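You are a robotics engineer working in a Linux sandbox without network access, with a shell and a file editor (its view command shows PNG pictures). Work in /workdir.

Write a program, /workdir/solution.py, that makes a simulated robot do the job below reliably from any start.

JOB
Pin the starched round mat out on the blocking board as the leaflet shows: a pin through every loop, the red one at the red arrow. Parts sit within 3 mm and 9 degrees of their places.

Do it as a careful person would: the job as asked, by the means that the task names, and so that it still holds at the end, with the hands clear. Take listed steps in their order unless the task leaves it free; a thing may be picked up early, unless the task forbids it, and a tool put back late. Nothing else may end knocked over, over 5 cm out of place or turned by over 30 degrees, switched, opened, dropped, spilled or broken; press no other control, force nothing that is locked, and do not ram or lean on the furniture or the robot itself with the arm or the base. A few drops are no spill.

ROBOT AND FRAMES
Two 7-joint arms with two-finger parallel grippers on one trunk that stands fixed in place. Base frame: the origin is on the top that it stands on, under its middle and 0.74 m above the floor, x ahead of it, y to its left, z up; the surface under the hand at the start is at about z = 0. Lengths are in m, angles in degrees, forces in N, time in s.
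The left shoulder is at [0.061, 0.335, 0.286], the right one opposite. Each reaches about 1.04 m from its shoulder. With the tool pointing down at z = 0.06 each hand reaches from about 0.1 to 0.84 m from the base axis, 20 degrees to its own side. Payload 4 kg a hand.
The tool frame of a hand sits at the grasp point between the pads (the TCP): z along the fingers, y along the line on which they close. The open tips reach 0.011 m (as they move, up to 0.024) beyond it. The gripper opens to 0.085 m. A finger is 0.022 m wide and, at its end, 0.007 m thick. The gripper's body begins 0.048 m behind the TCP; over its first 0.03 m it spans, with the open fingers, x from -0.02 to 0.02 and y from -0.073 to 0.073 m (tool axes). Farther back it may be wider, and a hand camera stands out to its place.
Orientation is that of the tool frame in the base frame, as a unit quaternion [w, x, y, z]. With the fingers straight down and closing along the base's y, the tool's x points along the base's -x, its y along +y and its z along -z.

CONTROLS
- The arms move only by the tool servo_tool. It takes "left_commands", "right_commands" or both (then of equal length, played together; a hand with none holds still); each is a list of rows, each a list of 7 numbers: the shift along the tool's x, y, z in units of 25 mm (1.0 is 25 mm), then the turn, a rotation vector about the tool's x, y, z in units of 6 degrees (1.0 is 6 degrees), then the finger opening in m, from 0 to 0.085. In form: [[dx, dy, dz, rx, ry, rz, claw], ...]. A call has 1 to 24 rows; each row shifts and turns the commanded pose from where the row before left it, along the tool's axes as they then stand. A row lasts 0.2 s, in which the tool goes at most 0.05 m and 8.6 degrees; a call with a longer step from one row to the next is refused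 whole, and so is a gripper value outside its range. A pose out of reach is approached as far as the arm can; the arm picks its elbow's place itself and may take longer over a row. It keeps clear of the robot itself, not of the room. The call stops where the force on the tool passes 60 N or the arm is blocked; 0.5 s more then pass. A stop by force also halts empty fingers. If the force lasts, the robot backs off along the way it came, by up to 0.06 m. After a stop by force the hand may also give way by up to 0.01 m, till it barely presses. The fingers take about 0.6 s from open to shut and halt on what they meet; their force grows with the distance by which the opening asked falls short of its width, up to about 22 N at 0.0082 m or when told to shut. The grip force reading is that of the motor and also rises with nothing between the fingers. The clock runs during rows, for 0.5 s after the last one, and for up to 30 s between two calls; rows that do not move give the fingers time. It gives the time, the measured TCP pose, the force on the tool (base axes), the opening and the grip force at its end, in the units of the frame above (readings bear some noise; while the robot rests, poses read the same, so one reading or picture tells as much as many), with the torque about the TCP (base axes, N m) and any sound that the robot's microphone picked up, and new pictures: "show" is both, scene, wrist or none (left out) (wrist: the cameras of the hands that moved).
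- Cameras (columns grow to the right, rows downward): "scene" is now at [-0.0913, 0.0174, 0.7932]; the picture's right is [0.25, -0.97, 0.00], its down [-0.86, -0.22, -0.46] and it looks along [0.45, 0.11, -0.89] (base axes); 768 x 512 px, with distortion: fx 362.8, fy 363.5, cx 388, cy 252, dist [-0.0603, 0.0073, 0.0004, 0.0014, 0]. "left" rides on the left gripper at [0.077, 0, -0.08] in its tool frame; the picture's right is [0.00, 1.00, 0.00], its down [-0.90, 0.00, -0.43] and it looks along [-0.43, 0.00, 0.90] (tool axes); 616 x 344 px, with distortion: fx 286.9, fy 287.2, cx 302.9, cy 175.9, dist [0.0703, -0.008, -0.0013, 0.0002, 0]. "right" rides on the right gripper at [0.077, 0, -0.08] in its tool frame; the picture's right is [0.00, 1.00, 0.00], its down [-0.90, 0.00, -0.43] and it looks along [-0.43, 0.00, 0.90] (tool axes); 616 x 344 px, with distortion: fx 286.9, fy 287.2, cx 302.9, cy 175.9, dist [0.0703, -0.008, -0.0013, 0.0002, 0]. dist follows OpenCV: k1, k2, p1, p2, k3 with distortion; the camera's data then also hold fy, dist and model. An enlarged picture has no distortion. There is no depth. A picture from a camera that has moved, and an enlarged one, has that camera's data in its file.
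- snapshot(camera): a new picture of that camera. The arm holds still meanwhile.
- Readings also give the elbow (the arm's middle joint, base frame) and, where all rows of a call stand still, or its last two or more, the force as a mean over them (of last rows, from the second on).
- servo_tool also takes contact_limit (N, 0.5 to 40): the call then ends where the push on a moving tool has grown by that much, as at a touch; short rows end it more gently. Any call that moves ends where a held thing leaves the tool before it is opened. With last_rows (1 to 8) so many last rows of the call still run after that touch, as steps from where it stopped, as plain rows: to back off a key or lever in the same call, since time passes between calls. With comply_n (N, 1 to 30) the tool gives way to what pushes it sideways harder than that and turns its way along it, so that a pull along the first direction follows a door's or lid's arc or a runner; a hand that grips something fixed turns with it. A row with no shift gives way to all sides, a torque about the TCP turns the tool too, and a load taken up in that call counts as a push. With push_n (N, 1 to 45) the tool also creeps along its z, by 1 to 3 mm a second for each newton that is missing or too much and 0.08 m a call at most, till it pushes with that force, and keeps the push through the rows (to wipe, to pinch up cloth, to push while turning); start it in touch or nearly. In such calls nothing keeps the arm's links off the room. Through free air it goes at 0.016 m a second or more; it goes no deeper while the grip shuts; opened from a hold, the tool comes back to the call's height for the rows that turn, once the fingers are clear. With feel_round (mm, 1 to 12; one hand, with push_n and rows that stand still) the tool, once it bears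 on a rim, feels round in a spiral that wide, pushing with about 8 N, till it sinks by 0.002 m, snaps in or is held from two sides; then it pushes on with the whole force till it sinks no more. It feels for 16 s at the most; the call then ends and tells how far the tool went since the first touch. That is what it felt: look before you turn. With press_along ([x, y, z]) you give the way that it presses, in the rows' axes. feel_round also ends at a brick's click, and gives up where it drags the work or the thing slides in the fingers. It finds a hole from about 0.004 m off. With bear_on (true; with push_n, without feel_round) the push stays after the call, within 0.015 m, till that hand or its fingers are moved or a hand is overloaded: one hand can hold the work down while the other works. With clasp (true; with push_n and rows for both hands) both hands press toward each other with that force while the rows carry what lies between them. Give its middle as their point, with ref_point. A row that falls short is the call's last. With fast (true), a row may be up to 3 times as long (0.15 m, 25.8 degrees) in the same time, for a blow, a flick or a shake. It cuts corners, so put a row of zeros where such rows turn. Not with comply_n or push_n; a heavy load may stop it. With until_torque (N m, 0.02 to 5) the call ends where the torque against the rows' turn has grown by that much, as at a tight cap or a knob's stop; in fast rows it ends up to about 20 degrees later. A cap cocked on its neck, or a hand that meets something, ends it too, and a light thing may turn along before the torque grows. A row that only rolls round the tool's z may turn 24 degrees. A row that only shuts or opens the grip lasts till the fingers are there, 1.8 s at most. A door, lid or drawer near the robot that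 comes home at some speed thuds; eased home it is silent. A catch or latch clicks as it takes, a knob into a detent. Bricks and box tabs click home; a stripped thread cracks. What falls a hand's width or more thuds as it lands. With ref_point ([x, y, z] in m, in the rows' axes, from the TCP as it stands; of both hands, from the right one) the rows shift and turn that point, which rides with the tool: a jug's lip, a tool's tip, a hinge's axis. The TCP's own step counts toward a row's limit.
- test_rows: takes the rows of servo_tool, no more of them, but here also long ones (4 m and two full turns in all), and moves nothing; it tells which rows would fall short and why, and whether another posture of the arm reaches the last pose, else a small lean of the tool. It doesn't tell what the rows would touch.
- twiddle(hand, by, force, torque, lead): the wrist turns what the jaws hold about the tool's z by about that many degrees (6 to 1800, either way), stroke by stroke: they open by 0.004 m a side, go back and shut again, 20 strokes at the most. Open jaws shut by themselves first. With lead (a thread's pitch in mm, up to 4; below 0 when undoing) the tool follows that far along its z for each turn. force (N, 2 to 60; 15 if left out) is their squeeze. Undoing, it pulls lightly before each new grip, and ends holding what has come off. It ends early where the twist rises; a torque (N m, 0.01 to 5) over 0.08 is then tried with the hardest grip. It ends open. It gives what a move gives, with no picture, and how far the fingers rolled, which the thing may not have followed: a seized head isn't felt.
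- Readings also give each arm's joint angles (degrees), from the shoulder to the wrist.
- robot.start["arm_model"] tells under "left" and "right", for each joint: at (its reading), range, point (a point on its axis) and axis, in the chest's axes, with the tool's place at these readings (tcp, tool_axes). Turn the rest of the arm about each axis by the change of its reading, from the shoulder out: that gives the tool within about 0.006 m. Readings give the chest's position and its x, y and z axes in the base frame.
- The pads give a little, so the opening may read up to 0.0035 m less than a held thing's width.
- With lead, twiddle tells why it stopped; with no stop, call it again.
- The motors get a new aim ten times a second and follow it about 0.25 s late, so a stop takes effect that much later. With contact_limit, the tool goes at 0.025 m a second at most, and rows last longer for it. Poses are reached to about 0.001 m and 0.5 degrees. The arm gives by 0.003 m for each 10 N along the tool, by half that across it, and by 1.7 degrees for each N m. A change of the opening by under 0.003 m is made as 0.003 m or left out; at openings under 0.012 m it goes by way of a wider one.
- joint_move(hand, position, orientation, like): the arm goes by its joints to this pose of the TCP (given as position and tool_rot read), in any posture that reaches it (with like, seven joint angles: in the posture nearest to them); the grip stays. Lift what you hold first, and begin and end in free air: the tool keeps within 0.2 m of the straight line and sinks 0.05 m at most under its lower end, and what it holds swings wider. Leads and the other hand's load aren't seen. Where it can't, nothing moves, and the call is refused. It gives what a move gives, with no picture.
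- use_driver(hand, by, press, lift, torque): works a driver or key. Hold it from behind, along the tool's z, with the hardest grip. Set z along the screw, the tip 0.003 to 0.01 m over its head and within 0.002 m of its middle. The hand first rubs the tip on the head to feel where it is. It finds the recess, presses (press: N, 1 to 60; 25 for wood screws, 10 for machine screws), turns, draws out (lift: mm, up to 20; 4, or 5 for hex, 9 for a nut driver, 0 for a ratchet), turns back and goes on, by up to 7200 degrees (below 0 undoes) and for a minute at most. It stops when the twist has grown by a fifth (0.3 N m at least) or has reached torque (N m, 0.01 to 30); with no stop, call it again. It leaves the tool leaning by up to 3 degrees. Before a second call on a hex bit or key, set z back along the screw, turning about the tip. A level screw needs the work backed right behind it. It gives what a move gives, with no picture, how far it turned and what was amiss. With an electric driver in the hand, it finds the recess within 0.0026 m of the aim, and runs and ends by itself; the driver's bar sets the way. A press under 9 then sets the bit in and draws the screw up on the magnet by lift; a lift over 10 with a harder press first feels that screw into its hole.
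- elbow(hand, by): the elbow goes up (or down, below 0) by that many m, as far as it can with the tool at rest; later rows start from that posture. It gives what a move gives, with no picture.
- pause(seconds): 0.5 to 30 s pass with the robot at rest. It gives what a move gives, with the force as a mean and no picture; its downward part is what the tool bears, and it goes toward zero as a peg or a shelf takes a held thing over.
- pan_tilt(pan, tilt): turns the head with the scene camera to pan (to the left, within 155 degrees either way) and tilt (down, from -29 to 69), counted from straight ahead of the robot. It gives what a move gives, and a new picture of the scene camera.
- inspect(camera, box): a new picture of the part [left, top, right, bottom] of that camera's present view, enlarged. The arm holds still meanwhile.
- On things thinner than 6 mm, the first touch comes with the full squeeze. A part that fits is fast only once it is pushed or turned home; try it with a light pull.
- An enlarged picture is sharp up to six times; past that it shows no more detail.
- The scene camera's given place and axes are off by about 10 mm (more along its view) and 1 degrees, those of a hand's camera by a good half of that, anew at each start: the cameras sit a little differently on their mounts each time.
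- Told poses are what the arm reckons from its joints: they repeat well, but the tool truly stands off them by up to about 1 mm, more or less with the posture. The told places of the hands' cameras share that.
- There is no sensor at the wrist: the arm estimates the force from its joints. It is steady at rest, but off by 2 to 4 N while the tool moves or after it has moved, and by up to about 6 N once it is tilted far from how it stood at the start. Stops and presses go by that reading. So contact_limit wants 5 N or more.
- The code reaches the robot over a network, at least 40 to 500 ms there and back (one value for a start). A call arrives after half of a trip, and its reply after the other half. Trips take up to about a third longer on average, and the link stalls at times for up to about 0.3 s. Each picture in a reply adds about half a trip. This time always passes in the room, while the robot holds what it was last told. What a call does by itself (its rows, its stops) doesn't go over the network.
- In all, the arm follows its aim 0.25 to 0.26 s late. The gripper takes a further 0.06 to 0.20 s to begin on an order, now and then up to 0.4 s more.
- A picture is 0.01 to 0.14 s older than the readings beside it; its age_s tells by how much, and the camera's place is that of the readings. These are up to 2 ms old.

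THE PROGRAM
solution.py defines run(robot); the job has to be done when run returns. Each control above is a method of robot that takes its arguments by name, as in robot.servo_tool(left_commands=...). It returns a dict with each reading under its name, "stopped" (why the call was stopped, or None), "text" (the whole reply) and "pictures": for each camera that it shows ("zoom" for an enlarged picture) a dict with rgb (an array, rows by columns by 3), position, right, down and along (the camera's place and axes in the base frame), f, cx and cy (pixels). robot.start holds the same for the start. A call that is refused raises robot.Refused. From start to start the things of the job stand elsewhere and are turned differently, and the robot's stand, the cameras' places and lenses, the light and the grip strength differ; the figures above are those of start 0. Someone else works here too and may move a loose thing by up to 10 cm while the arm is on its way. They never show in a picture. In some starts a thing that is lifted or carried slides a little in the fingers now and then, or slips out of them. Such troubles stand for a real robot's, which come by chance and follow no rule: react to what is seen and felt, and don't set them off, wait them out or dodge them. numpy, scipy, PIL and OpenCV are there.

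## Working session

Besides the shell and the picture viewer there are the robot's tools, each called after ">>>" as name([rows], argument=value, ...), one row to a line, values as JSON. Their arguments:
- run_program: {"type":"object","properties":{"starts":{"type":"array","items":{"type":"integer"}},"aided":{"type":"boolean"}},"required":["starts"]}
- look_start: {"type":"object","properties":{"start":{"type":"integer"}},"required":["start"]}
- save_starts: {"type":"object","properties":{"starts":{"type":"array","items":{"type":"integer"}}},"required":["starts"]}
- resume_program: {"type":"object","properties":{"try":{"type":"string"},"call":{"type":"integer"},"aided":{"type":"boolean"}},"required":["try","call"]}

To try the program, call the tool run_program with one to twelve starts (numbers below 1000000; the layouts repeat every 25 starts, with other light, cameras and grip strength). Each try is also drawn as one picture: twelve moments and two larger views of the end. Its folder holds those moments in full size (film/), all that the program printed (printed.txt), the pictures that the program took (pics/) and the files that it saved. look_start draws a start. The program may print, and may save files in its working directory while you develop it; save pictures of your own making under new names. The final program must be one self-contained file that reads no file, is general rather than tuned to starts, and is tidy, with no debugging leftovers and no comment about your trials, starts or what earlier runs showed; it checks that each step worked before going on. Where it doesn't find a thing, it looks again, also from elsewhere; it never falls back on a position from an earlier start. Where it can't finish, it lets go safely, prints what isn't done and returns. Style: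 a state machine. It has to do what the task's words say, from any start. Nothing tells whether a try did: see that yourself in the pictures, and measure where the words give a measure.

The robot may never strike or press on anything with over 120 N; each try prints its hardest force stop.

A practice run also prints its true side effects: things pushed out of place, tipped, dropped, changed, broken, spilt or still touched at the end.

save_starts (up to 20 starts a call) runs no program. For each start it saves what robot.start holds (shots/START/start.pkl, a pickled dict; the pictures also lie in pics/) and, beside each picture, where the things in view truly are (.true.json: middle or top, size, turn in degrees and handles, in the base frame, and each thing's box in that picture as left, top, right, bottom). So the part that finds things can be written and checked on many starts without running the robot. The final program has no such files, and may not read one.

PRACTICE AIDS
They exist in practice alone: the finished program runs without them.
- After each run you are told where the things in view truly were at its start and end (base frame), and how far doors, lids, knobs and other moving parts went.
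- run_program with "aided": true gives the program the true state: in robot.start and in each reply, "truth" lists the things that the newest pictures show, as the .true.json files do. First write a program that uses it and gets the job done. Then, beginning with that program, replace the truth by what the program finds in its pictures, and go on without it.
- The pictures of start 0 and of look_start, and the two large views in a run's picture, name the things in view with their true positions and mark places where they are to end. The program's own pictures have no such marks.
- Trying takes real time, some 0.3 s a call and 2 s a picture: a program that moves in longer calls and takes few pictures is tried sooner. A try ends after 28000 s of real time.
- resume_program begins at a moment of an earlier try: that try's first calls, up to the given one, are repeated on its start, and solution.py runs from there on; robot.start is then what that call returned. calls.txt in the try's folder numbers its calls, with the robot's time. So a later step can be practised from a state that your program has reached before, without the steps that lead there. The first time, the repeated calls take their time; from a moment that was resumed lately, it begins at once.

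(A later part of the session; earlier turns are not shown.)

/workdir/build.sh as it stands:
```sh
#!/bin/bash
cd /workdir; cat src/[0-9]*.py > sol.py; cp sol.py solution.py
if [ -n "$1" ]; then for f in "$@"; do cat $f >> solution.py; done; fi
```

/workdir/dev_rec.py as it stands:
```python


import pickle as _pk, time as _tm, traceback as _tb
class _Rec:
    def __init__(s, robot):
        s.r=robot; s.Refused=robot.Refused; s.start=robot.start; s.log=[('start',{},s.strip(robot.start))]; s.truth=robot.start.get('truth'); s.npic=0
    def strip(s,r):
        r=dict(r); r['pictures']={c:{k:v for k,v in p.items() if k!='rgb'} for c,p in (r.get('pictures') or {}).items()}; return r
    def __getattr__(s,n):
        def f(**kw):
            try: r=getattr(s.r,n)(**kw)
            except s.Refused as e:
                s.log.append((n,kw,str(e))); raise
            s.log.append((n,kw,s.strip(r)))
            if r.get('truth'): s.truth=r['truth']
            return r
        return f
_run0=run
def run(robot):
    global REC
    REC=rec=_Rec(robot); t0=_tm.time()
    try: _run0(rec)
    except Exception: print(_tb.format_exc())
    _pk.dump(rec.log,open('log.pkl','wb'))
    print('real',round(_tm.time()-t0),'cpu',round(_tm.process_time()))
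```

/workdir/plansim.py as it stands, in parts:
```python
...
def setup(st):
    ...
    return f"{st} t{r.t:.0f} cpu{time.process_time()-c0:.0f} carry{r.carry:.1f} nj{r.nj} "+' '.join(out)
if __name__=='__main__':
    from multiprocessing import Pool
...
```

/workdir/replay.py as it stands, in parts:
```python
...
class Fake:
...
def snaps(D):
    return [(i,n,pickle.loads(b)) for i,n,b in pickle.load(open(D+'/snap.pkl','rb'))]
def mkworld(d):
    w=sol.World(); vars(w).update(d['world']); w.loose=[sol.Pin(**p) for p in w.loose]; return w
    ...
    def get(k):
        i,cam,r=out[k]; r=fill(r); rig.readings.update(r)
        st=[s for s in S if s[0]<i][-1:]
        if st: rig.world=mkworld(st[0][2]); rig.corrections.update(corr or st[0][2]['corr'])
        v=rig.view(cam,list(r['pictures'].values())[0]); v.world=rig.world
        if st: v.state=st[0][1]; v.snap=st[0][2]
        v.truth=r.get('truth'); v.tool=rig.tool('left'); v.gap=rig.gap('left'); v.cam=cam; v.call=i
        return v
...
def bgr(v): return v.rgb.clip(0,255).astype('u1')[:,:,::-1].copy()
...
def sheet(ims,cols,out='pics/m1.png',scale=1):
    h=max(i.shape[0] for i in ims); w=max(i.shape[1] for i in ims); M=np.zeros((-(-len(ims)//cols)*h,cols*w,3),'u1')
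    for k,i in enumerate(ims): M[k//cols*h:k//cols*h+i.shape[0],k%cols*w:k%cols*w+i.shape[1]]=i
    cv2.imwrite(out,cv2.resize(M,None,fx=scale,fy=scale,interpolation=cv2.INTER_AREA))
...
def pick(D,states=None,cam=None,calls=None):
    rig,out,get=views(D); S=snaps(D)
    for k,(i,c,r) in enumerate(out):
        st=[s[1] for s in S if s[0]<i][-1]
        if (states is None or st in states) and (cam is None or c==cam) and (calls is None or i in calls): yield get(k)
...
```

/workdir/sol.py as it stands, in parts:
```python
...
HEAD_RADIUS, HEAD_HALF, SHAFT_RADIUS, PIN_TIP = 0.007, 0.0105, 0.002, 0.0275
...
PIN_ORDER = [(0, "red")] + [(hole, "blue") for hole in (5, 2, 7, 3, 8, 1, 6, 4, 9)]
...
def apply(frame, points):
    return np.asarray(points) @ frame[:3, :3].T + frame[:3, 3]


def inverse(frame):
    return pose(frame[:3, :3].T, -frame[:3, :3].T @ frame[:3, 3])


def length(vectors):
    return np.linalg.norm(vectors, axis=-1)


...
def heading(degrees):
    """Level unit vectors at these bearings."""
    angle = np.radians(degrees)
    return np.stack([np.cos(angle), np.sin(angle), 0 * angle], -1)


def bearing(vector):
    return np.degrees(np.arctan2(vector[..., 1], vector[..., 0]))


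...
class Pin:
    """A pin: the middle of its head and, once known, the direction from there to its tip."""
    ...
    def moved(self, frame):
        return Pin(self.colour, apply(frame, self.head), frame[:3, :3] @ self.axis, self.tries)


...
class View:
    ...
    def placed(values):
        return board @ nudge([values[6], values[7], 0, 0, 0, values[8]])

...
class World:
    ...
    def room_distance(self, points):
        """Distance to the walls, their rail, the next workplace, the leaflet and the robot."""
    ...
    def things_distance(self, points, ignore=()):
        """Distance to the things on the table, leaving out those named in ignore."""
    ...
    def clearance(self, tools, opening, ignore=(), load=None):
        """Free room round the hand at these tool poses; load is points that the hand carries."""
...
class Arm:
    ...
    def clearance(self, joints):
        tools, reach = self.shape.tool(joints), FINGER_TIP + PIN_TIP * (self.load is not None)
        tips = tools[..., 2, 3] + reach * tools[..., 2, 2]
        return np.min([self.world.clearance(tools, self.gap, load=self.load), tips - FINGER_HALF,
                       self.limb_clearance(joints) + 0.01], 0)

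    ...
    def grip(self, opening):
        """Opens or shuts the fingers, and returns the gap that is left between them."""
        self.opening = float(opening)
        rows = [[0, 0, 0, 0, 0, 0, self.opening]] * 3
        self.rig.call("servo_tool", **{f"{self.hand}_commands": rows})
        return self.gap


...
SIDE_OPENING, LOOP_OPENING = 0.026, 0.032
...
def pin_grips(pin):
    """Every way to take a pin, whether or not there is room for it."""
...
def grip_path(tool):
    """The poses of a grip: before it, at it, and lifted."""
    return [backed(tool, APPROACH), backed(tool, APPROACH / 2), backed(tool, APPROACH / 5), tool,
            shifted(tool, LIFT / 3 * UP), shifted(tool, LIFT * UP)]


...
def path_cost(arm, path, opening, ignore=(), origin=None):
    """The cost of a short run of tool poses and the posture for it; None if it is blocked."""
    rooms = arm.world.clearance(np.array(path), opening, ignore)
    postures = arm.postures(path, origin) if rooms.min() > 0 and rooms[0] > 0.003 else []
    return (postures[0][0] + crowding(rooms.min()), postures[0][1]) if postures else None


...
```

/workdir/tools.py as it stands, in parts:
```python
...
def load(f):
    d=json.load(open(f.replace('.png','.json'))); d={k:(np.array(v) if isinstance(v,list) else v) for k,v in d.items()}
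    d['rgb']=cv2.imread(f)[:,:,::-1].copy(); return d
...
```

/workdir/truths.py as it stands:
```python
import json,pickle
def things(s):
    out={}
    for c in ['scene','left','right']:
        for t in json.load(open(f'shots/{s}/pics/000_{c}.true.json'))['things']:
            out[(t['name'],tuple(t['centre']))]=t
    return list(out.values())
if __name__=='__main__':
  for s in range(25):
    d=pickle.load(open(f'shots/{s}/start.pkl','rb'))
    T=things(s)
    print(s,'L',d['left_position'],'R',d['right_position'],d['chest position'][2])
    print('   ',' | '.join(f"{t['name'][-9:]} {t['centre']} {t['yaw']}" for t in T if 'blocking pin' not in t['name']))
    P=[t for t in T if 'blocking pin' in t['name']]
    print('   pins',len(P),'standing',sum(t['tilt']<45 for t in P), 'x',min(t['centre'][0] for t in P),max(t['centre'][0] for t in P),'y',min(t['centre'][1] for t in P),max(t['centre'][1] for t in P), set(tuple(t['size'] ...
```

```bash
cd /workdir && python - <<'EOF'
import pickle
A=[pickle.load(open(f'/tmp/audit{i}.pkl','rb')) for i in (0,1)]
for a in A:
    for p in ('soft_dark','soft_bright'):
        for (t,k),(s,_),(s0,_) in zip(a['-restturn'][p],a['restshare'][p],a['restshare']['plain']):
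            if t<-3: print(p,k,round(-t),round(s,2),round(s0,2))
    print([(round(s,2),k) for s,k in a['restshare']['plain'] if s<0.7],[(round(s,2),k) for s,k in a['gripshare']['plain'] if s<0.55])
EOF
cat > endcheck.py <<'EOF'
"""Measures an end state from the pasted 'truly, at the end' numbers: board x y yaw; mat x y yaw; red; blues."""
import numpy as np,sys
for line in sys.stdin:
    if not line.strip(): continue
    name,b,m,*p=[np.array(x.split(),float) for x in line.split(';')]; p=np.array(p)
    a=np.radians(b[2]+90+36*np.arange(10)); H=b[:2]+104*np.c_[np.cos(a),np.sin(a)]
    d=np.linalg.norm(p[:,None]-H,axis=2); k=d.argmin(1)
    print(int(name[0]),'mat %.1f mm %.0f deg'%(np.linalg.norm((m-b)[:2]),(m[2]-b[2]+18)%36-18),'red hole',k[0],'holes',len(set(k)),'worst pin %.1f mm'%d.min(1).max())
EOF
```

```text
soft_bright ('runs/012_start8', 357) 89 0.87 0.85
[(0.38, ('runs/012_start10', 73))] [(0.52, ('runs/011_start20', 329)), (0.0, ('runs/012_start23', 310))]
soft_dark ('runs/011_start7', 452) 47 0.0 0.4
soft_dark ('runs/012_start5', 294) 3 0.67 0.7
soft_bright ('runs/012_start5', 294) 3 0.65 0.7
[(0.4, ('runs/011_start7', 452))] [(0.0, ('runs/011_start11', 433)), (0.0, ('runs/012_start2', 112)), (0.5, ('runs/012_start5', 297))]
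```

```bash
cd /workdir && awk '{$1="";$2="";$3="";print}' runs/014_start103/calls.txt | sort | uniq -c; cat runs/014_start103/printed.txt; cat gripstats.py | head -40; cat ev.py | head -50
```

```text
     95    inspect
    195    joint_move
    293    servo_tool
      9    snapshot
set_pin: stopped in row 16 (left hand): the held thing left the tool; the commanded pose is now the measured one
lay_pin: stopped in row 3 (left hand): the held thing left the tool; the commanded pose is now the measured one
lay_pin: stopped in row 6 (left hand): the held thing left the tool; the commanded pose is now the measured one
grip_pin: stopped in row 4 (left hand): the held thing left the tool; the commanded pose is now the measured one
Done: the mat is pinned out.
import pickle,sys,numpy as np,collections
from sol import *
C=collections.Counter()
for D in sys.argv[1:]:
    L=pickle.load(open(D+'/log.pkl','rb')); S=[(i,n,pickle.loads(b)) for i,n,b in pickle.load(open(D+'/snap.pkl','rb'))]
    for (c,n,d),(c2,n2,d2) in zip(S,S[1:]):
        if n!='grip_pin': continue
        for i in range(c+1,c2+1):
            nm,kw,r=L[i]
            if nm=='servo_tool' and kw['left_commands'][0][6]==0 and not any(kw['left_commands'][0][:6]):
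                w,x,y,z=r['left_tool_rot']; T=pose(Rotation.from_quat([x,y,z,w]).as_matrix(),r['left_position'])
                p=Pin(**d['pin']); h=p.moved(inverse(T)); ln=round(np.degrees(np.arcsin(T[2,0])))
                if p.axis[2]<-.9: k='upright'
                elif abs(h.axis[1])>.5: k=('rim' if abs(h.head[0])>.012 else 'ends',ln)
                elif abs(T[2,1])>.1: k=('roll',ln)
                elif ready_to_set(h): k='set'
                else: k=('across',round((h.head-pad_chord(ln)[0])@h.axis/.0047))
                C[str(k),round(r['left_finger_gap']*500)*2]+=1
for k in sorted(C): print(*k,'x',C[k],end=' | ')
import pickle,sys,numpy as np
from sol import *
for D in sys.argv[1:]:
    L=pickle.load(open(D+'/log.pkl','rb'))
    T=[r['truth'] for n,kw,r in L if not isinstance(r,str) and r.get('truth') and r['pictures'] and any('board' in t['name'] for t in r['truth'])]
    if not T: print(D,'no truth'); continue
    T=max(T[-4:][::-1],key=lambda T:sum('blocking pin' in t['name'] for t in T))
    g=lambda n:[t for t in T if n in t['name']]
    b=level_pose(g('board')[0]['centre'],g('board')[0]['yaw']+90,.02); H=apply(b,ring(OUTER_RING)); m=g('mat')[0]
    o=[]
    for t in g('blocking pin'):
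        d=length((H-t['centre'])[:,:2]); o.append((int(d.argmin()),t['name'][0],round(d.min()*1000,1),t['centre'][2],t['tilt']))
    print(D,'mat',round(length((np.array(m['centre'])-b[:3,3])[:2])*1000,1),len(o),' '.join(f"{a}{c}:{d}/{z*1000:.0f}/{t:.0f}" for a,c,d,z,t in sorted(o)))
```

View /workdir/runs/014_start103/film.png

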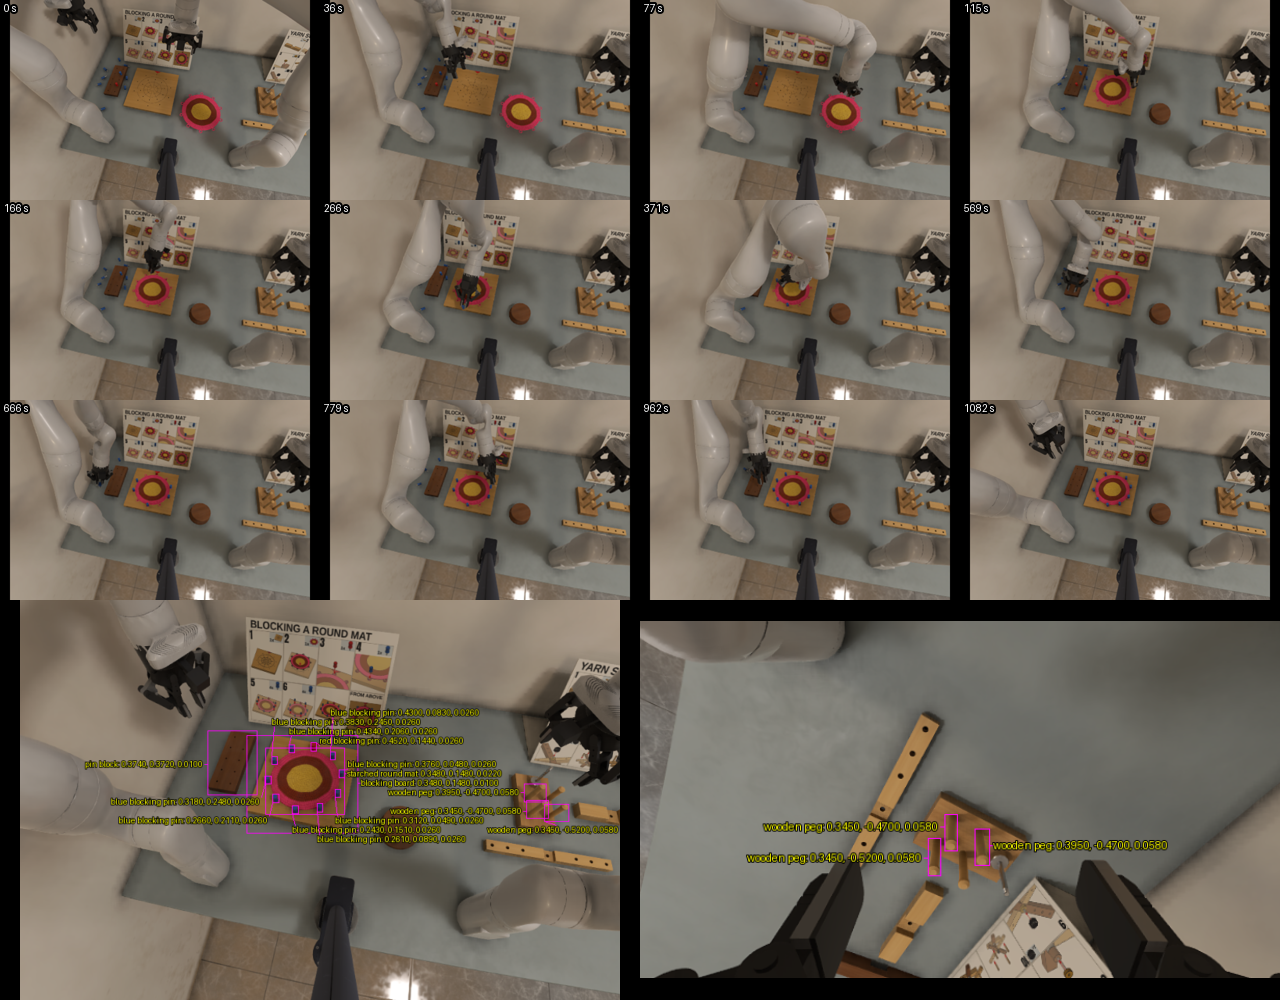

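```bash
cd /workdir && ./build.sh dev_rec.py dev_trace.py && wc -l solution.py
```

```text
2343 solution.py
```

>>> run_program(starts=[104,103,109,111,106], aided=true)

```text
start 104: the program ran to its end; ended at 849 s after 500 calls; force stops 0; side effects: none; picture: runs/015_start104/film.png
truly, at the start (base frame, m): blocking board middle [0.381, 0.142, 0.01], turned -86.0 degrees; starched round mat middle [0.245, -0.131, 0.048], turned -63.0 degrees; red blocking pin middle [0.331, 0.347, 0.024], turned 92.0 degrees; blue blocking pin middle [0.334, 0.492, 0.007], turned 7.0 degrees; blue blocking pin middle [0.371, 0.348, 0.024], turned 92.0 degrees; blue blocking pin middle [0.416, 0.453, 0.007], turned -23.0 degrees; blue blocking pin middle [0.41, 0.351, 0.024], turned 92.0 degrees; blue blocking pin middle [0.481, 0.484, 0.007], turned 2.0 degrees; blue blocking pin middle [0.48, 0.307, 0.007], turned -71.0 degrees; blue blocking pin middle [0.264, 0.362, 0.022], turned -157.0 degrees; blue blocking pin middle [0.191, 0.179, 0.007], turned -118.0 degrees; blue blocking pin middle [0.329, 0.388, 0.024], turned 92.0 degrees; pin block middle [0.37, 0.369, 0.01], turned -88.0 degrees; leaflet middle [0.649, 0.165, 0.133], turned -90.0 degrees
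truly, at the end (base frame, m): blocking board middle [0.381, 0.142, 0.01], turned -86.0 degrees; starched round mat middle [0.381, 0.142, 0.022], turned -50.0 degrees; red blocking pin middle [0.485, 0.148, 0.026], turned 67.0 degrees; blue blocking pin middle [0.293, 0.197, 0.026], turned -175.0 degrees; blue blocking pin middle [0.356, 0.041, 0.026], turned 46.0 degrees; blue blocking pin middle [0.301, 0.075, 0.026], turned -36.0 degrees; blue blocking pin middle [0.343, 0.238, 0.026], turned 93.0 degrees; blue blocking pin middle [0.469, 0.086, 0.026], turned 130.0 degrees; blue blocking pin middle [0.277, 0.134, 0.026], turned -155.0 degrees; blue blocking pin middle [0.461, 0.208, 0.026], turned 95.0 degrees; blue blocking pin middle [0.406, 0.243, 0.026], turned -156.0 degrees; blue blocking pin middle [0.42, 0.046, 0.026], turned 155.0 degrees; wooden peg middle [0.345, -0.47, 0.058], turned 90.0 degrees; wooden peg middle [0.395, -0.47, 0.058], turned 90.0 degrees; wooden peg middle [0.345, -0.52, 0.058], turned 90.0 degrees; pin block middle [0.369, 0.368, 0.01], turned -89.0 degrees
inspect_pin: the pin is no longer there
set_pin: stopped in row 18 (left hand): the held thing left the tool; the commanded pose is now the measured one
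set_pin: stopped in row 4 (left hand): the held thing left the tool; the commanded pose is now the measured one
Done: the mat is pinned out.
real 740 cpu 53

start 103: the program ran to its end; ended at 1478 s after 704 calls; force stops 0; side effects: none; picture: runs/015_start103/film.png
truly, at the start (base frame, m): blocking board middle [0.348, 0.148, 0.01], turned -92.0 degrees; starched round mat middle [0.25, -0.128, 0.048], turned -52.0 degrees; red blocking pin middle [0.335, 0.354, 0.024], turned 90.0 degrees; blue blocking pin middle [0.386, 0.457, 0.007], turned -135.0 degrees; blue blocking pin middle [0.412, 0.323, 0.007], turned -73.0 degrees; blue blocking pin middle [0.44, 0.466, 0.007], turned 150.0 degrees; blue blocking pin middle [0.415, 0.356, 0.024], turned 90.0 degrees; blue blocking pin middle [0.54, 0.414, 0.007], turned -52.0 degrees; blue blocking pin middle [0.494, 0.345, 0.007], turned 170.0 degrees; blue blocking pin middle [0.182, 0.396, 0.007], turned 35.0 degrees; blue blocking pin middle [0.345, 0.312, 0.007], turned -70.0 degrees; blue blocking pin middle [0.329, 0.474, 0.007], turned 35.0 degrees; pin block middle [0.375, 0.375, 0.01], turned -90.0 degrees; leaflet middle [0.63, 0.165, 0.133], turned -90.0 degrees
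truly, at the end (base frame, m): blocking board middle [0.348, 0.148, 0.01], turned -92.0 degrees; starched round mat middle [0.348, 0.149, 0.022], turned -56.0 degrees; red blocking pin middle [0.452, 0.144, 0.026], turned 65.0 degrees; blue blocking pin middle [0.434, 0.206, 0.026], turned -155.0 degrees; blue blocking pin middle [0.383, 0.246, 0.026], turned -155.0 degrees; blue blocking pin middle [0.265, 0.212, 0.026], turned -105.0 degrees; blue blocking pin middle [0.313, 0.049, 0.026], turned 128.0 degrees; blue blocking pin middle [0.615, 0.421, 0.007], turned 126.0 degrees; blue blocking pin middle [0.319, 0.247, 0.026], turned -105.0 degrees; blue blocking pin middle [0.377, 0.048, 0.026], turned -20.0 degrees; blue blocking pin middle [0.244, 0.151, 0.026], turned -156.0 degrees; blue blocking pin middle [0.262, 0.089, 0.026], turned -46.0 degrees; wooden peg middle [0.345, -0.47, 0.058], turned 90.0 degrees; wooden peg middle [0.395, -0.47, 0.058], turned 90.0 degrees; wooden peg middle [0.345, -0.52, 0.058], turned 90.0 degrees; pin block middle [0.374, 0.374, 0.01], turned -90.0 degrees
grip_pin: the pin has moved
inspect_pin: the pin is no longer there
grip_pin: there is no room to grip the pin
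grip_pin: there is no room to grip the pin
grip_pin: there is no room to grip the pin
grip_pin: there is no room to grip the pin
grip_pin: there is no room to grip the pin
grip_pin: there is no room to grip the pin
grip_pin: there is no room to grip the pin
grip_pin: there is no room to grip the pin
grip_pin: there is no room to grip the pin
grip_pin: there is no room to grip the pin
grip_pin: there is no room to grip the pin
grip_pin: there is no room to grip the pin
grip_pin: there is no room to grip the pin
grip_pin: there is no room to grip the pin
grip_pin: there is no room to grip the pin
grip_pin: there is no room to grip the pin
Not done: hole 9 from the arrow has no blue pin; the last check was not made
real 1188 cpu 95

start 109: the program ran to its end; ended at 964 s after 508 calls; force stops 0; side effects: none; picture: runs/015_start109/film.png
truly, at the start (base frame, m): blocking board middle [0.358, 0.115, 0.01], turned -80.0 degrees; starched round mat middle [0.371, -0.162, 0.048], turned -78.0 degrees; red blocking pin middle [0.335, 0.354, 0.024], turned 90.0 degrees; blue blocking pin middle [0.381, 0.474, 0.007], turned -7.0 degrees; blue blocking pin middle [0.358, 0.301, 0.007], turned -169.0 degrees; blue blocking pin middle [0.452, 0.451, 0.007], turned 1.0 degrees; blue blocking pin middle [0.415, 0.356, 0.024], turned 90.0 degrees; blue blocking pin middle [0.561, 0.434, 0.007], turned -105.0 degrees; blue blocking pin middle [0.444, 0.299, 0.007], turned -60.0 degrees; blue blocking pin middle [0.332, 0.49, 0.007], turned -159.0 degrees; blue blocking pin middle [0.231, 0.362, 0.007], turned -51.0 degrees; blue blocking pin middle [0.335, 0.396, 0.024], turned 90.0 degrees; pin block middle [0.375, 0.375, 0.01], turned -90.0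 degrees; leaflet middle [0.628, 0.14, 0.133], turned -89.0 degrees
truly, at the end (base frame, m): blocking board middle [0.358, 0.115, 0.01], turned -80.0 degrees; starched round mat middle [0.358, 0.115, 0.022], turned -80.0 degrees; red blocking pin middle [0.461, 0.133, 0.026], turned 55.0 degrees; blue blocking pin middle [0.43, 0.191, 0.026], turned 95.0 degrees; blue blocking pin middle [0.255, 0.097, 0.026], turned 5.0 degrees; blue blocking pin middle [0.408, 0.024, 0.026], turned -9.0 degrees; blue blocking pin middle [0.373, 0.219, 0.026], turned 70.0 degrees; blue blocking pin middle [0.287, 0.04, 0.026], turned -55.0 degrees; blue blocking pin middle [0.452, 0.07, 0.026], turned 5.0 degrees; blue blocking pin middle [0.265, 0.161, 0.026], turned -175.0 degrees; blue blocking pin middle [0.344, 0.013, 0.026], turned 145.0 degrees; blue blocking pin middle [0.309, 0.207, 0.026], turned 59.0 degrees; wooden peg middle [0.345, -0.47, 0.058], turned 90.0 degrees; wooden peg middle [0.395, -0.47, 0.058], turned 90.0 degrees; wooden peg middle [0.345, -0.52, 0.058], turned 90.0 degrees; pin block middle [0.375, 0.373, 0.01], turned -90.0 degrees
grip_pin: there is no room to grip the pin
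Done: the mat is pinned out.
real 842 cpu 80

start 111: the program ran to its end; ended at 876 s after 460 calls; force stops 0; side effects: none; picture: runs/015_start111/film.png
truly, at the start (base frame, m): blocking board middle [0.337, 0.301, 0.01], turned -101.0 degrees; starched round mat middle [0.351, 0.054, 0.048], turned -85.0 degrees; red blocking pin middle [0.344, 0.494, 0.007], turned -2.0 degrees; blue blocking pin middle [0.268, 0.671, 0.007], turned -85.0 degrees; blue blocking pin middle [0.389, 0.526, 0.024], turned 80.0 degrees; blue blocking pin middle [0.395, 0.691, 0.007], turned 94.0 degrees; blue blocking pin middle [0.428, 0.52, 0.024], turned 80.0 degrees; blue blocking pin middle [0.333, 0.692, 0.007], turned -178.0 degrees; blue blocking pin middle [0.468, 0.512, 0.024], turned 80.0 degrees; blue blocking pin middle [0.161, 0.619, 0.007], turned -48.0 degrees; blue blocking pin middle [0.108, 0.473, 0.007], turned 92.0 degrees; blue blocking pin middle [0.236, 0.514, 0.007], turned 102.0 degrees; wooden peg middle [0.395, -0.27, 0.058], turned 90.0 degrees; wooden peg middle [0.345, -0.27, 0.058], turned 90.0 degrees; pin block middle [0.392, 0.546, 0.01], turned -100.0 degrees; wooden peg middle [0.395, -0.32, 0.058], turned 90.0 degrees
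truly, at the end (base frame, m): blocking board middle [0.337, 0.301, 0.01], turned -101.0 degrees; starched round mat middle [0.336, 0.302, 0.022], turned -101.0 degrees; red blocking pin middle [0.438, 0.282, 0.026], turned -165.0 degrees; blue blocking pin middle [0.266, 0.377, 0.026], turned -45.0 degrees; blue blocking pin middle [0.234, 0.322, 0.026], turned 107.0 degrees; blue blocking pin middle [0.431, 0.345, 0.026], turned 175.0 degrees; blue blocking pin middle [0.286, 0.211, 0.026], turned 47.0 degrees; blue blocking pin middle [0.243, 0.258, 0.026], turned -85.0 degrees; blue blocking pin middle [0.325, 0.405, 0.026], turned -13.0 degrees; blue blocking pin middle [0.349, 0.198, 0.026], turned -76.0 degrees; blue blocking pin middle [0.408, 0.225, 0.026], turned -30.0 degrees; blue blocking pin middle [0.388, 0.392, 0.026], turned -140.0 degrees; wooden peg middle [0.345, -0.32, 0.058], turned 90.0 degrees; wooden peg middle [0.345, -0.27, 0.058], turned 90.0 degrees; wooden peg middle [0.395, -0.32, 0.058], turned 90.0 degrees; wooden peg middle [0.395, -0.27, 0.058], turned 90.0 degrees
Done: the mat is pinned out.
real 748 cpu 41

start 106: the program ran to its end; ended at 1070 s after 603 calls; force stops 0; side effects: none; picture: runs/015_start106/film.png
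truly, at the start (base frame, m): blocking board middle [0.381, 0.131, 0.01], turned -88.0 degrees; starched round mat middle [0.325, -0.144, 0.048], turned -68.0 degrees; red blocking pin middle [0.342, 0.309, 0.007], turned -6.0 degrees; blue blocking pin middle [0.365, 0.459, 0.007], turned -175.0 degrees; blue blocking pin middle [0.414, 0.279, 0.007], turned 70.0 degrees; blue blocking pin middle [0.415, 0.396, 0.024], turned 90.0 degrees; blue blocking pin middle [0.415, 0.356, 0.024], turned 90.0 degrees; blue blocking pin middle [0.539, 0.406, 0.007], turned 7.0 degrees; blue blocking pin middle [0.508, 0.343, 0.007], turned -172.0 degrees; blue blocking pin middle [0.167, 0.382, 0.007], turned 120.0 degrees; blue blocking pin middle [0.302, 0.318, 0.007], turned 82.0 degrees; blue blocking pin middle [0.335, 0.396, 0.024], turned 90.0 degrees; pin block middle [0.375, 0.375, 0.01], turned -90.0 degrees; leaflet middle [0.646, 0.115, 0.133], turned -91.0 degrees
truly, at the end (base frame, m): blocking board middle [0.38, 0.131, 0.01], turned -88.0 degrees; starched round mat middle [0.381, 0.131, 0.022], turned -87.0 degrees; red blocking pin middle [0.484, 0.135, 0.026], turned 151.0 degrees; blue blocking pin middle [0.294, 0.19, 0.026], turned -67.0 degrees; blue blocking pin middle [0.276, 0.128, 0.026], turned -175.0 degrees; blue blocking pin middle [0.345, 0.229, 0.026], turned 110.0 degrees; blue blocking pin middle [0.409, 0.231, 0.026], turned 80.0 degrees; blue blocking pin middle [0.462, 0.195, 0.026], turned 122.0 degrees; blue blocking pin middle [0.352, 0.031, 0.026], turned -45.0 degrees; blue blocking pin middle [0.298, 0.067, 0.026], turned -136.0 degrees; blue blocking pin middle [0.466, 0.073, 0.026], turned -54.0 degrees; blue blocking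 pin middle [0.416, 0.034, 0.026], turned 41.0 degrees; wooden peg middle [0.345, -0.47, 0.058], turned 90.0 degrees; wooden peg middle [0.395, -0.47, 0.058], turned 90.0 degrees; wooden peg middle [0.345, -0.52, 0.058], turned 90.0 degrees; pin block middle [0.373, 0.375, 0.01], turned -90.0 degrees
set_pin: stopped in row 10 (left hand): the held thing left the tool; the commanded pose is now the measured one
lay_pin: stopped in row 10 (left hand): the held thing left the tool; the commanded pose is now the measured one
Done: the mat is pinned out.
real 1073 cpu 56
```

```bash
cd /workdir && export OMP_NUM_THREADS=1 OPENBLAS_NUM_THREADS=1 && grep -n -B2 SETBACK runs/015_start103/trace.txt | head -40; grep -n -B2 SETBACK runs/015_start109/trace.txt; cat reachmap.py; python - <<'EOF'
from replay import *
from sol import *
D='runs/015_start103'
S=snaps(D); i,n,d=[s for s in S if s[1]=='grip_pin'][-1]; w=mkworld(d)
print(w.walls,w.leaflet[:3,3],bearing(w.leaflet[:3,0]),d['pin'])
V=list(pick(D,states=['inspect_pin','search_pins']))
sc=list(pick(D,states=['calibrate_cameras'],cam='scene'))[-1]
sheet([bgr(V[-1]),bgr(V[-2]),bgr(sc)[:344,:616],cv2.resize(cv2.imread(sorted(glob.glob(D+'/film/*'))[-3]),(516,344))],2,'/tmp/a.png')
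EOF
```

```text
99-[394] t=728.0 inspect_pin
100-[398] t=735.2 grip_pin
101:   SETBACK the pin has moved
--
113-   standing_height 0.5
114-[460] t=861.5 inspect_pin
115:   SETBACK the pin is no longer there
--
117-[466] t=869.0 inspect_pin
118-[468] t=871.4 grip_pin
119:   SETBACK there is no room to grip the pin
--
121-[468] t=871.4 inspect_pin
122-[470] t=873.3 grip_pin
123:   SETBACK there is no room to grip the pin
--
125-[470] t=873.3 inspect_pin
126-[477] t=885.2 grip_pin
127:   SETBACK there is no room to grip the pin
--
129-[477] t=885.2 inspect_pin
130-[496] t=933.1 grip_pin
131:   SETBACK there is no room to grip the pin
--
133-[496] t=933.1 inspect_pin
134-[511] t=976.1 grip_pin
135:   SETBACK there is no room to grip the pin
--
137-[511] t=976.1 inspect_pin
138-[529] t=1022.0 grip_pin
139:   SETBACK there is no room to grip the pin
--
141-[529] t=1022.0 inspect_pin
142-[546] t=1065.8 grip_pin
143:   SETBACK there is no room to grip the pin
--
145-[546] t=1065.8 inspect_pin
146-[563] t=1110.8 grip_pin
147:   SETBACK there is no room to grip the pin
--
39-[154] t=282.6 lay_pin
40-[163] t=302.1 grip_pin
41:   SETBACK there is no room to grip the pin
from plansim import *
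import cv2
def job(st):
    j,r=setup(st); w=j.world; arm=j.arm; arm.grip(SIDE_OPENING); w.loose=[]
    for i,c in PIN_ORDER[:-1]: w.placed[i]=c
    rng=np.random.default_rng(st); out=[]; t0=time.time(); (A,far),(S,side)=w.walls
    while time.time()-t0<float(sys.argv[1]):
        p=A*(far-rng.uniform(0.01,0.72))+S*(side-rng.uniform(0.01,0.85)); p[2]=w.support(p)+HEAD_RADIUS
        pin=Pin('blue',p,heading(rng.uniform(0,360)),1)
        P=np.array([pin.head-.008*pin.axis,pin.head+.008*pin.axis,pin.tip]); R=np.array([.0069,.0069,.001])
        if (np.minimum(w.things_distance(P),w.room_distance(P)+.005)<R).any() or length((p-arm.shape.shoulder)[:2])<.06: continue
        if min(w.things_distance(p[None]+.0*UP)[0],w.room_distance(p[None])[0]-.06,length((p-arm.shape.shoulder)[:2])-.2)>0.03: continue
        w.loose=[pin]; ok=False
        G=[g for g in pin_grips(pin)]; G.sort(key=lambda g:g.cost)
        for o in {g.opening for g in G}:
            gs=[g for g in G if g.opening==o]; room=w.clearance(np.array([g.tool for g in gs]),o,[pin])
            for g,x in zip(gs,room): g.room=x
        ok=any(path_cost(arm,grip_path(g.tool),g.opening,[pin]) for g in G if g.room>0)
        out.append((pin,ok))
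    im=np.full((900,1000,3),255,'u1'); f=lambda p:(int((side-p@S)*1050+30),int((far-p@A)*1050+30))
    def poly(F,a,b): cv2.polylines(im,[np.array([f(apply(F,[x*a/2,y*b/2,0])) for x,y in((1,1),(1,-1),(-1,-1),(-1,1))])],True,(0,0,0))
    poly(w.board,.26,.26); poly(w.block,*BLOCK_SIZE); poly(w.leaflet,0,.42); cv2.circle(im,f(w.stand),84,(0,0,0)); cv2.circle(im,f(arm.shape.shoulder),50,(0,0,0)); cv2.circle(im,f(0*UP),50,(0,0,0))
    cv2.polylines(im,[np.array([(30,900),(30,30),(1000,30)])],False,(0,0,0))
    for q in w.placed_pins(): cv2.circle(im,f(q.head),7,(255,0,0))
    for pin,ok in out:
        c=(0,170,0) if ok else (0,0,255); cv2.circle(im,f(pin.head),3,c,-1); cv2.line(im,f(pin.head),f(pin.head+(.008 if ok else .02)*pin.axis),c)
    return im,len(out),sum(ok for _,ok in out)
from multiprocessing import Pool
R=Pool(2).map(job,[int(a) for a in sys.argv[2:]]); print([r[1:] for r in R]); cv2.imwrite('pics/m1.png',cv2.resize(np.hstack([r[0] for r in R]),None,fx=.85,fy=.85,interpolation=cv2.INTER_AREA))
[(array([1., 0., 0.]), np.float64(0.749000000000002)), (array([6.123234e-17, 1.000000e+00, 0.000000e+00]), np.float64(0.539000000000002))] [0.535      0.16548488 0.        ] -0.5 {'colour': 'blue', 'head': array([0.60848636, 0.41597411, 0.00730957]), 'axis': array([0.78681182, 0.60070202, 0.14171889]), 'tries': 16}
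```

View /tmp/a.png

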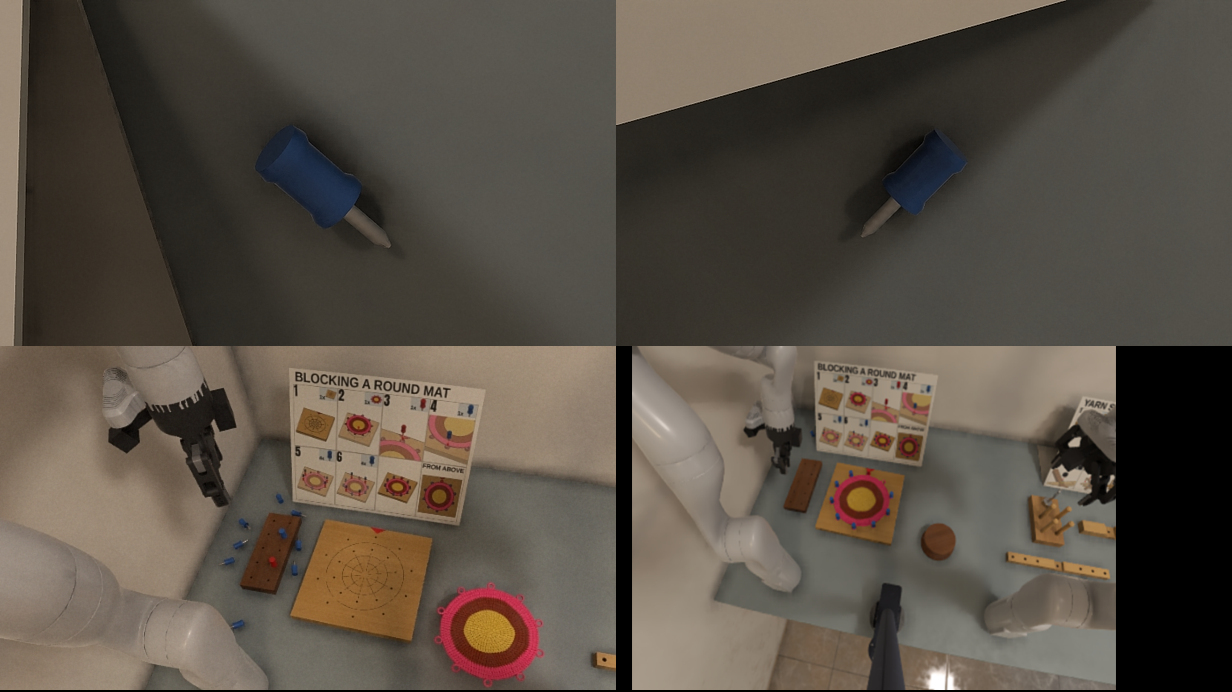

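```bash
cd /workdir && export OMP_NUM_THREADS=1 OPENBLAS_NUM_THREADS=1 && sed -n 1,48p plansim.py; cat > jumps.py <<'EOF'
import pickle,sys,glob,numpy as np
from replay import snaps
from sol import *
for D in sys.argv[1:]:
    L=pickle.load(open(D+'/log.pkl','rb')); S=snaps(D)
    for i,(n,kw,r) in enumerate(L):
        if not isinstance(r,str) and r.get('stopped') and 'left the tool' in r['stopped']:
            c,st,d=[s for s in S if s[0]<i][-1]
            g=[j for j in range(i) if L[j][0]=='servo_tool' and L[j][1]['left_commands'][0][6]==0 and not any(L[j][1]['left_commands'][0][:6])][-1]
            h=d['held']; print(D[5:],st,i,'held for %.0f s'%(r['t']-L[g][2]['t']),'gap',L[g][2]['left_finger_gap'],'->',L[i-1][2]['left_finger_gap'],r['left_finger_gap'],h and ((h['head']*1e3).round(),h['axis'].round(2)))
EOF
python jumps.py runs/01[125]_start*
```

```text
import sys,pickle,time,numpy as np
from sol import *
from truths import things
class FR:
    class Refused(Exception): pass
    def __init__(s,st): s.start=st; s.t=0; s.carry=0; s.hi=0; s.nj=0
    def rep(s,h,q,T):
        x,y,z,w=Rotation.from_matrix(T[:3,:3]).as_quat()
        return {h+'_position':T[:3,3],h+'_tool_rot':[w,x,y,z],h+'_joint angles':q,'stopped':None}
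    def joint_move(s,hand,position,orientation,like):
        w,x,y,z=orientation; T=pose(Rotation.from_quat([x,y,z,w]).as_matrix(),position)
        s.t+=1+abs(np.array(like)-s.rig.joints(hand)).max()/22
        if s.job.arm.load is not None: s.nj+=1
        return s.rep(hand,like,T)
    def servo_tool(s,left_commands,contact_limit=None):
        T=s.rig.tool('left'); q=s.rig.joints('left')
        for r in left_commands:
            assert length(np.array(r[:3]))<2 and length(np.array(r[3:6]))<8.6/6
            T=T@nudge(np.r_[np.array(r[:3])*.025,np.radians(r[3:6])*6]); q=s.rig.shapes['left'].refine([q],T,3)[0][0]
            if s.job.arm.load is not None: s.carry+=length(np.array(r[:3]))*.025; s.hi=max(s.hi,T[2,3])
        s.t+=.8+.2*len(left_commands)
        return dict(s.rep('left',q,T),left_finger_gap=max(r[6],s.width))
def setup(st):
    d=pickle.load(open(f'shots/{st}/start.pkl','rb')); r=FR(d); r.width=0; j=Job(r); r.rig=j.rig; r.job=j; w=j.world
    T=things(st); g=lambda n:[t for t in T if n in t['name']][0]
    w.board=level_pose(g('board')['centre'],g('board')['yaw']+90,.02)
    v=j.rig.view('scene',j.rig.lenses['scene'])
    b,_=find_board([v]); b=min((b@pose(turn('z',90*k),0) for k in range(4)),key=lambda s:pose_gap(s,w.board)[1])
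    v.frame=w.board@inverse(b)@v.frame
    j.map_room(v)
    spots=apply(w.board,grid(-BOARD_TOP*UP,0.4,0.02)).reshape(-1,3)
    w.bare_table=spots[(spots@w.walls[0][0]>w.walls[0][1]-0.7)&(length(spots-[.061,.335,0])>.1)&(length(spots-[.061,-.335,0])>.1)]
    try: w.block=level_pose(g('pin block')['centre'],g('pin block')['yaw']+90,.02)
    except IndexError: pass
    w.stand=np.array(g('mat')['centre']); w.mat=mat_goal(w.board,0)
    for t in T:
        if 'blocking pin' in t['name']:
            ax=-UP if t['tilt']<45 else heading(t['yaw']+90.)
            w.loose.append(Pin(t['name'].split()[0],np.array(t['centre'])-0.0085*ax,ax))
    w.other_arm=j.rig.spheres('left'); j.park(j.idle); w.other_arm=j.rig.spheres('right'); j.park(j.arm)
    return j,r
def sim(st):
    c0=time.process_time(); j,r=setup(st); w=j.world; arm=j.arm; out=[]
    arm.grip(SIDE_OPENING)
    for index,colour in PIN_ORDER:
      pins=sorted([p for p in w.loose if p.colour==colour],key=lambda p:(p.tries,length(p.head-w.board[:3,3])))
      if not pins: continue
      pin=pins[0]; s=''; c=r.carry; r.hi=0
011_start3 grip_pin 337 held for 1 s gap 0.014 -> 0.014 0.0 NoneTraceback (most recent call last):
  File "/workdir/jumps.py", line 10, in <module>
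    h=d['held']; print(D[5:],st,i,'held for %.0f s'%(r['t']-L[g][2]['t']),'gap',L[g][2]['left_finger_gap'],'->',L[i-1][2]['left_finger_gap'],r['left_finger_gap'],h and ((h['head']*1e3).round(),h['axis'].round(2)))
                                                                                                                ~~~~~~~~~^^^^^^^^^^^^^^^^^^^
KeyError: 'left_finger_gap'
```

```bash
cd /workdir && export OMP_NUM_THREADS=1 OPENBLAS_NUM_THREADS=1 && sed -i "s/L\[i-1\]\[2\]\['left_finger_gap'\]/L[i-1][2].get('left_finger_gap')/" jumps.py && python jumps.py runs/01[125]_start*
cat > moved.py <<'EOF'
"""How often is a pin that was displaced by up to 10 cm out of reach?"""
from plansim import *
import cv2
def reachable(arm,pin):
    w=arm.world; G=sorted(pin_grips(pin),key=lambda g:g.cost)
    for g in G:
        if w.clearance(g.tool,g.opening,[pin])>0 and path_cost(arm,grip_path(g.tool),g.opening,[pin]): return True
    return False
def job(st):
    j,r=setup(st); w=j.world; arm=j.arm; arm.grip(SIDE_OPENING); pins=[p for p in w.loose if p.axis[2]>-.5]; w.loose=[]
    for i,c in PIN_ORDER[:-1]: w.placed[i]=c
    rng=np.random.default_rng(st); out=[]; (A,far),(S,side)=w.walls
    while len(out)<int(sys.argv[1]):
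        p=pins[rng.integers(len(pins))].head+rng.uniform(.04,.1)*heading(rng.uniform(0,360)); p[2]=HEAD_RADIUS
        pin=Pin('blue',p,heading(rng.uniform(0,360)),1); w.loose=[]
        P=np.array([pin.head-.008*pin.axis,pin.head+.008*pin.axis,pin.tip]); R=np.array([.0069,.0069,.001])
        if (np.minimum(w.things_distance(P),w.room_distance(P)+.005)<R).any() or length((p-arm.shape.shoulder)[:2])<.06: continue
        w.loose=[pin]; ok=reachable(arm,pin); w.loose=[]
        l=apply(inverse(w.leaflet),p)
        out.append((st,ok,side-p@S,far-p@A,l[0],l[1]-.21,length((p-arm.shape.shoulder)[:2]),w.things_distance(p[None])[0],bearing(pin.axis)-bearing(A),*p[:2],bearing(pin.axis)))
    return out
if __name__=='__main__':
    from multiprocessing import Pool
    R=np.array(sum(Pool(2).map(job,range(25)),[])); np.save('/tmp/moved.npy',R); B=R[R[:,1]==0]
    print(len(R),'unreachable',len(B),'wall',(B[:,2]<.05).sum(),'gap',(B[:,4]>0).sum(),'foot',(B[:,6]<.13).sum(),'thing',(B[:,7]<.02).sum())
    im=np.full((900,700,3),255,'u1')
    for r in R:
        c=(0,170,0) if r[1] else (0,0,255); a=np.array([r[2],r[3]])*1100+20; t=np.radians(r[8])
        cv2.circle(im,tuple(a.astype(int)),2 if r[1] else 4,c,-1)
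        if not r[1]: cv2.line(im,tuple(a.astype(int)),tuple((a-25*np.array([np.sin(t),np.cos(t)])).astype(int)),c); cv2.putText(im,str(int(r[0])),tuple(a.astype(int)+4),0,.35,(0,0,0))
    cv2.polylines(im,[np.array([(20,900),(20,20),(700,20)])],False,(0,0,0)); cv2.imwrite('/tmp/a.png',im)
EOF
time python moved.py 40
```

```text
011_start3 grip_pin 337 held for 1 s gap 0.014 -> 0.014 0.0 None
012_start12 set_pin 330 held for 19 s gap 0.0139 -> None 0.0 (array([-5., -0., 22.]), array([0.71, 0.  , 0.71]))
012_start12 lay_pin 403 held for 8 s gap 0.0139 -> 0.0139 0.0 (array([-7.,  0., 20.]), array([-0.74, -0.  , -0.67]))
012_start13 set_pin 378 held for 4 s gap 0.0141 -> 0.0141 0.0 (array([-3.,  0., 24.]), array([0.74, 0.  , 0.67]))
012_start2 lay_mat 41 held for 2 s gap 0.0156 -> 0.0156 0.0 None
012_start24 lay_pin 252 held for 24 s gap 0.0136 -> 0.0136 0.0 (array([ 0., -0., 26.]), array([-0.74, -0.  , -0.67]))
012_start5 grip_pin 230 held for 2 s gap 0.038 -> 0.038 0.0 None
012_start5 lay_pin 286 held for 12 s gap 0.038 -> 0.038 0.0 (array([-7., -8., 19.]), array([-0.,  1., -0.]))
015_start104 set_pin 279 held for 9 s gap 0.0139 -> 0.0139 0.0 (array([ 0., -0., 20.]), array([0.3 , 0.  , 0.95]))
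015_start104 set_pin 307 held for 5 s gap 0.0137 -> 0.0137 0.0 (array([-0.,  0., 28.]), array([0.69, 0.  , 0.73]))
015_start106 set_pin 226 held for 13 s gap 0.0137 -> 0.0137 0.0 (array([-6., -0., 22.]), array([0.64, 0.  , 0.77]))
015_start106 lay_pin 253 held for 8 s gap 0.014 -> 0.014 0.0 (array([-14.,  -0.,  25.]), array([-0.97, -0.  ,  0.26]))
1000 unreachable 56 wall 37 gap 6 foot 10 thing 1
real	1m31.371s
user	2m46.599s
sys	0m3.383s
```

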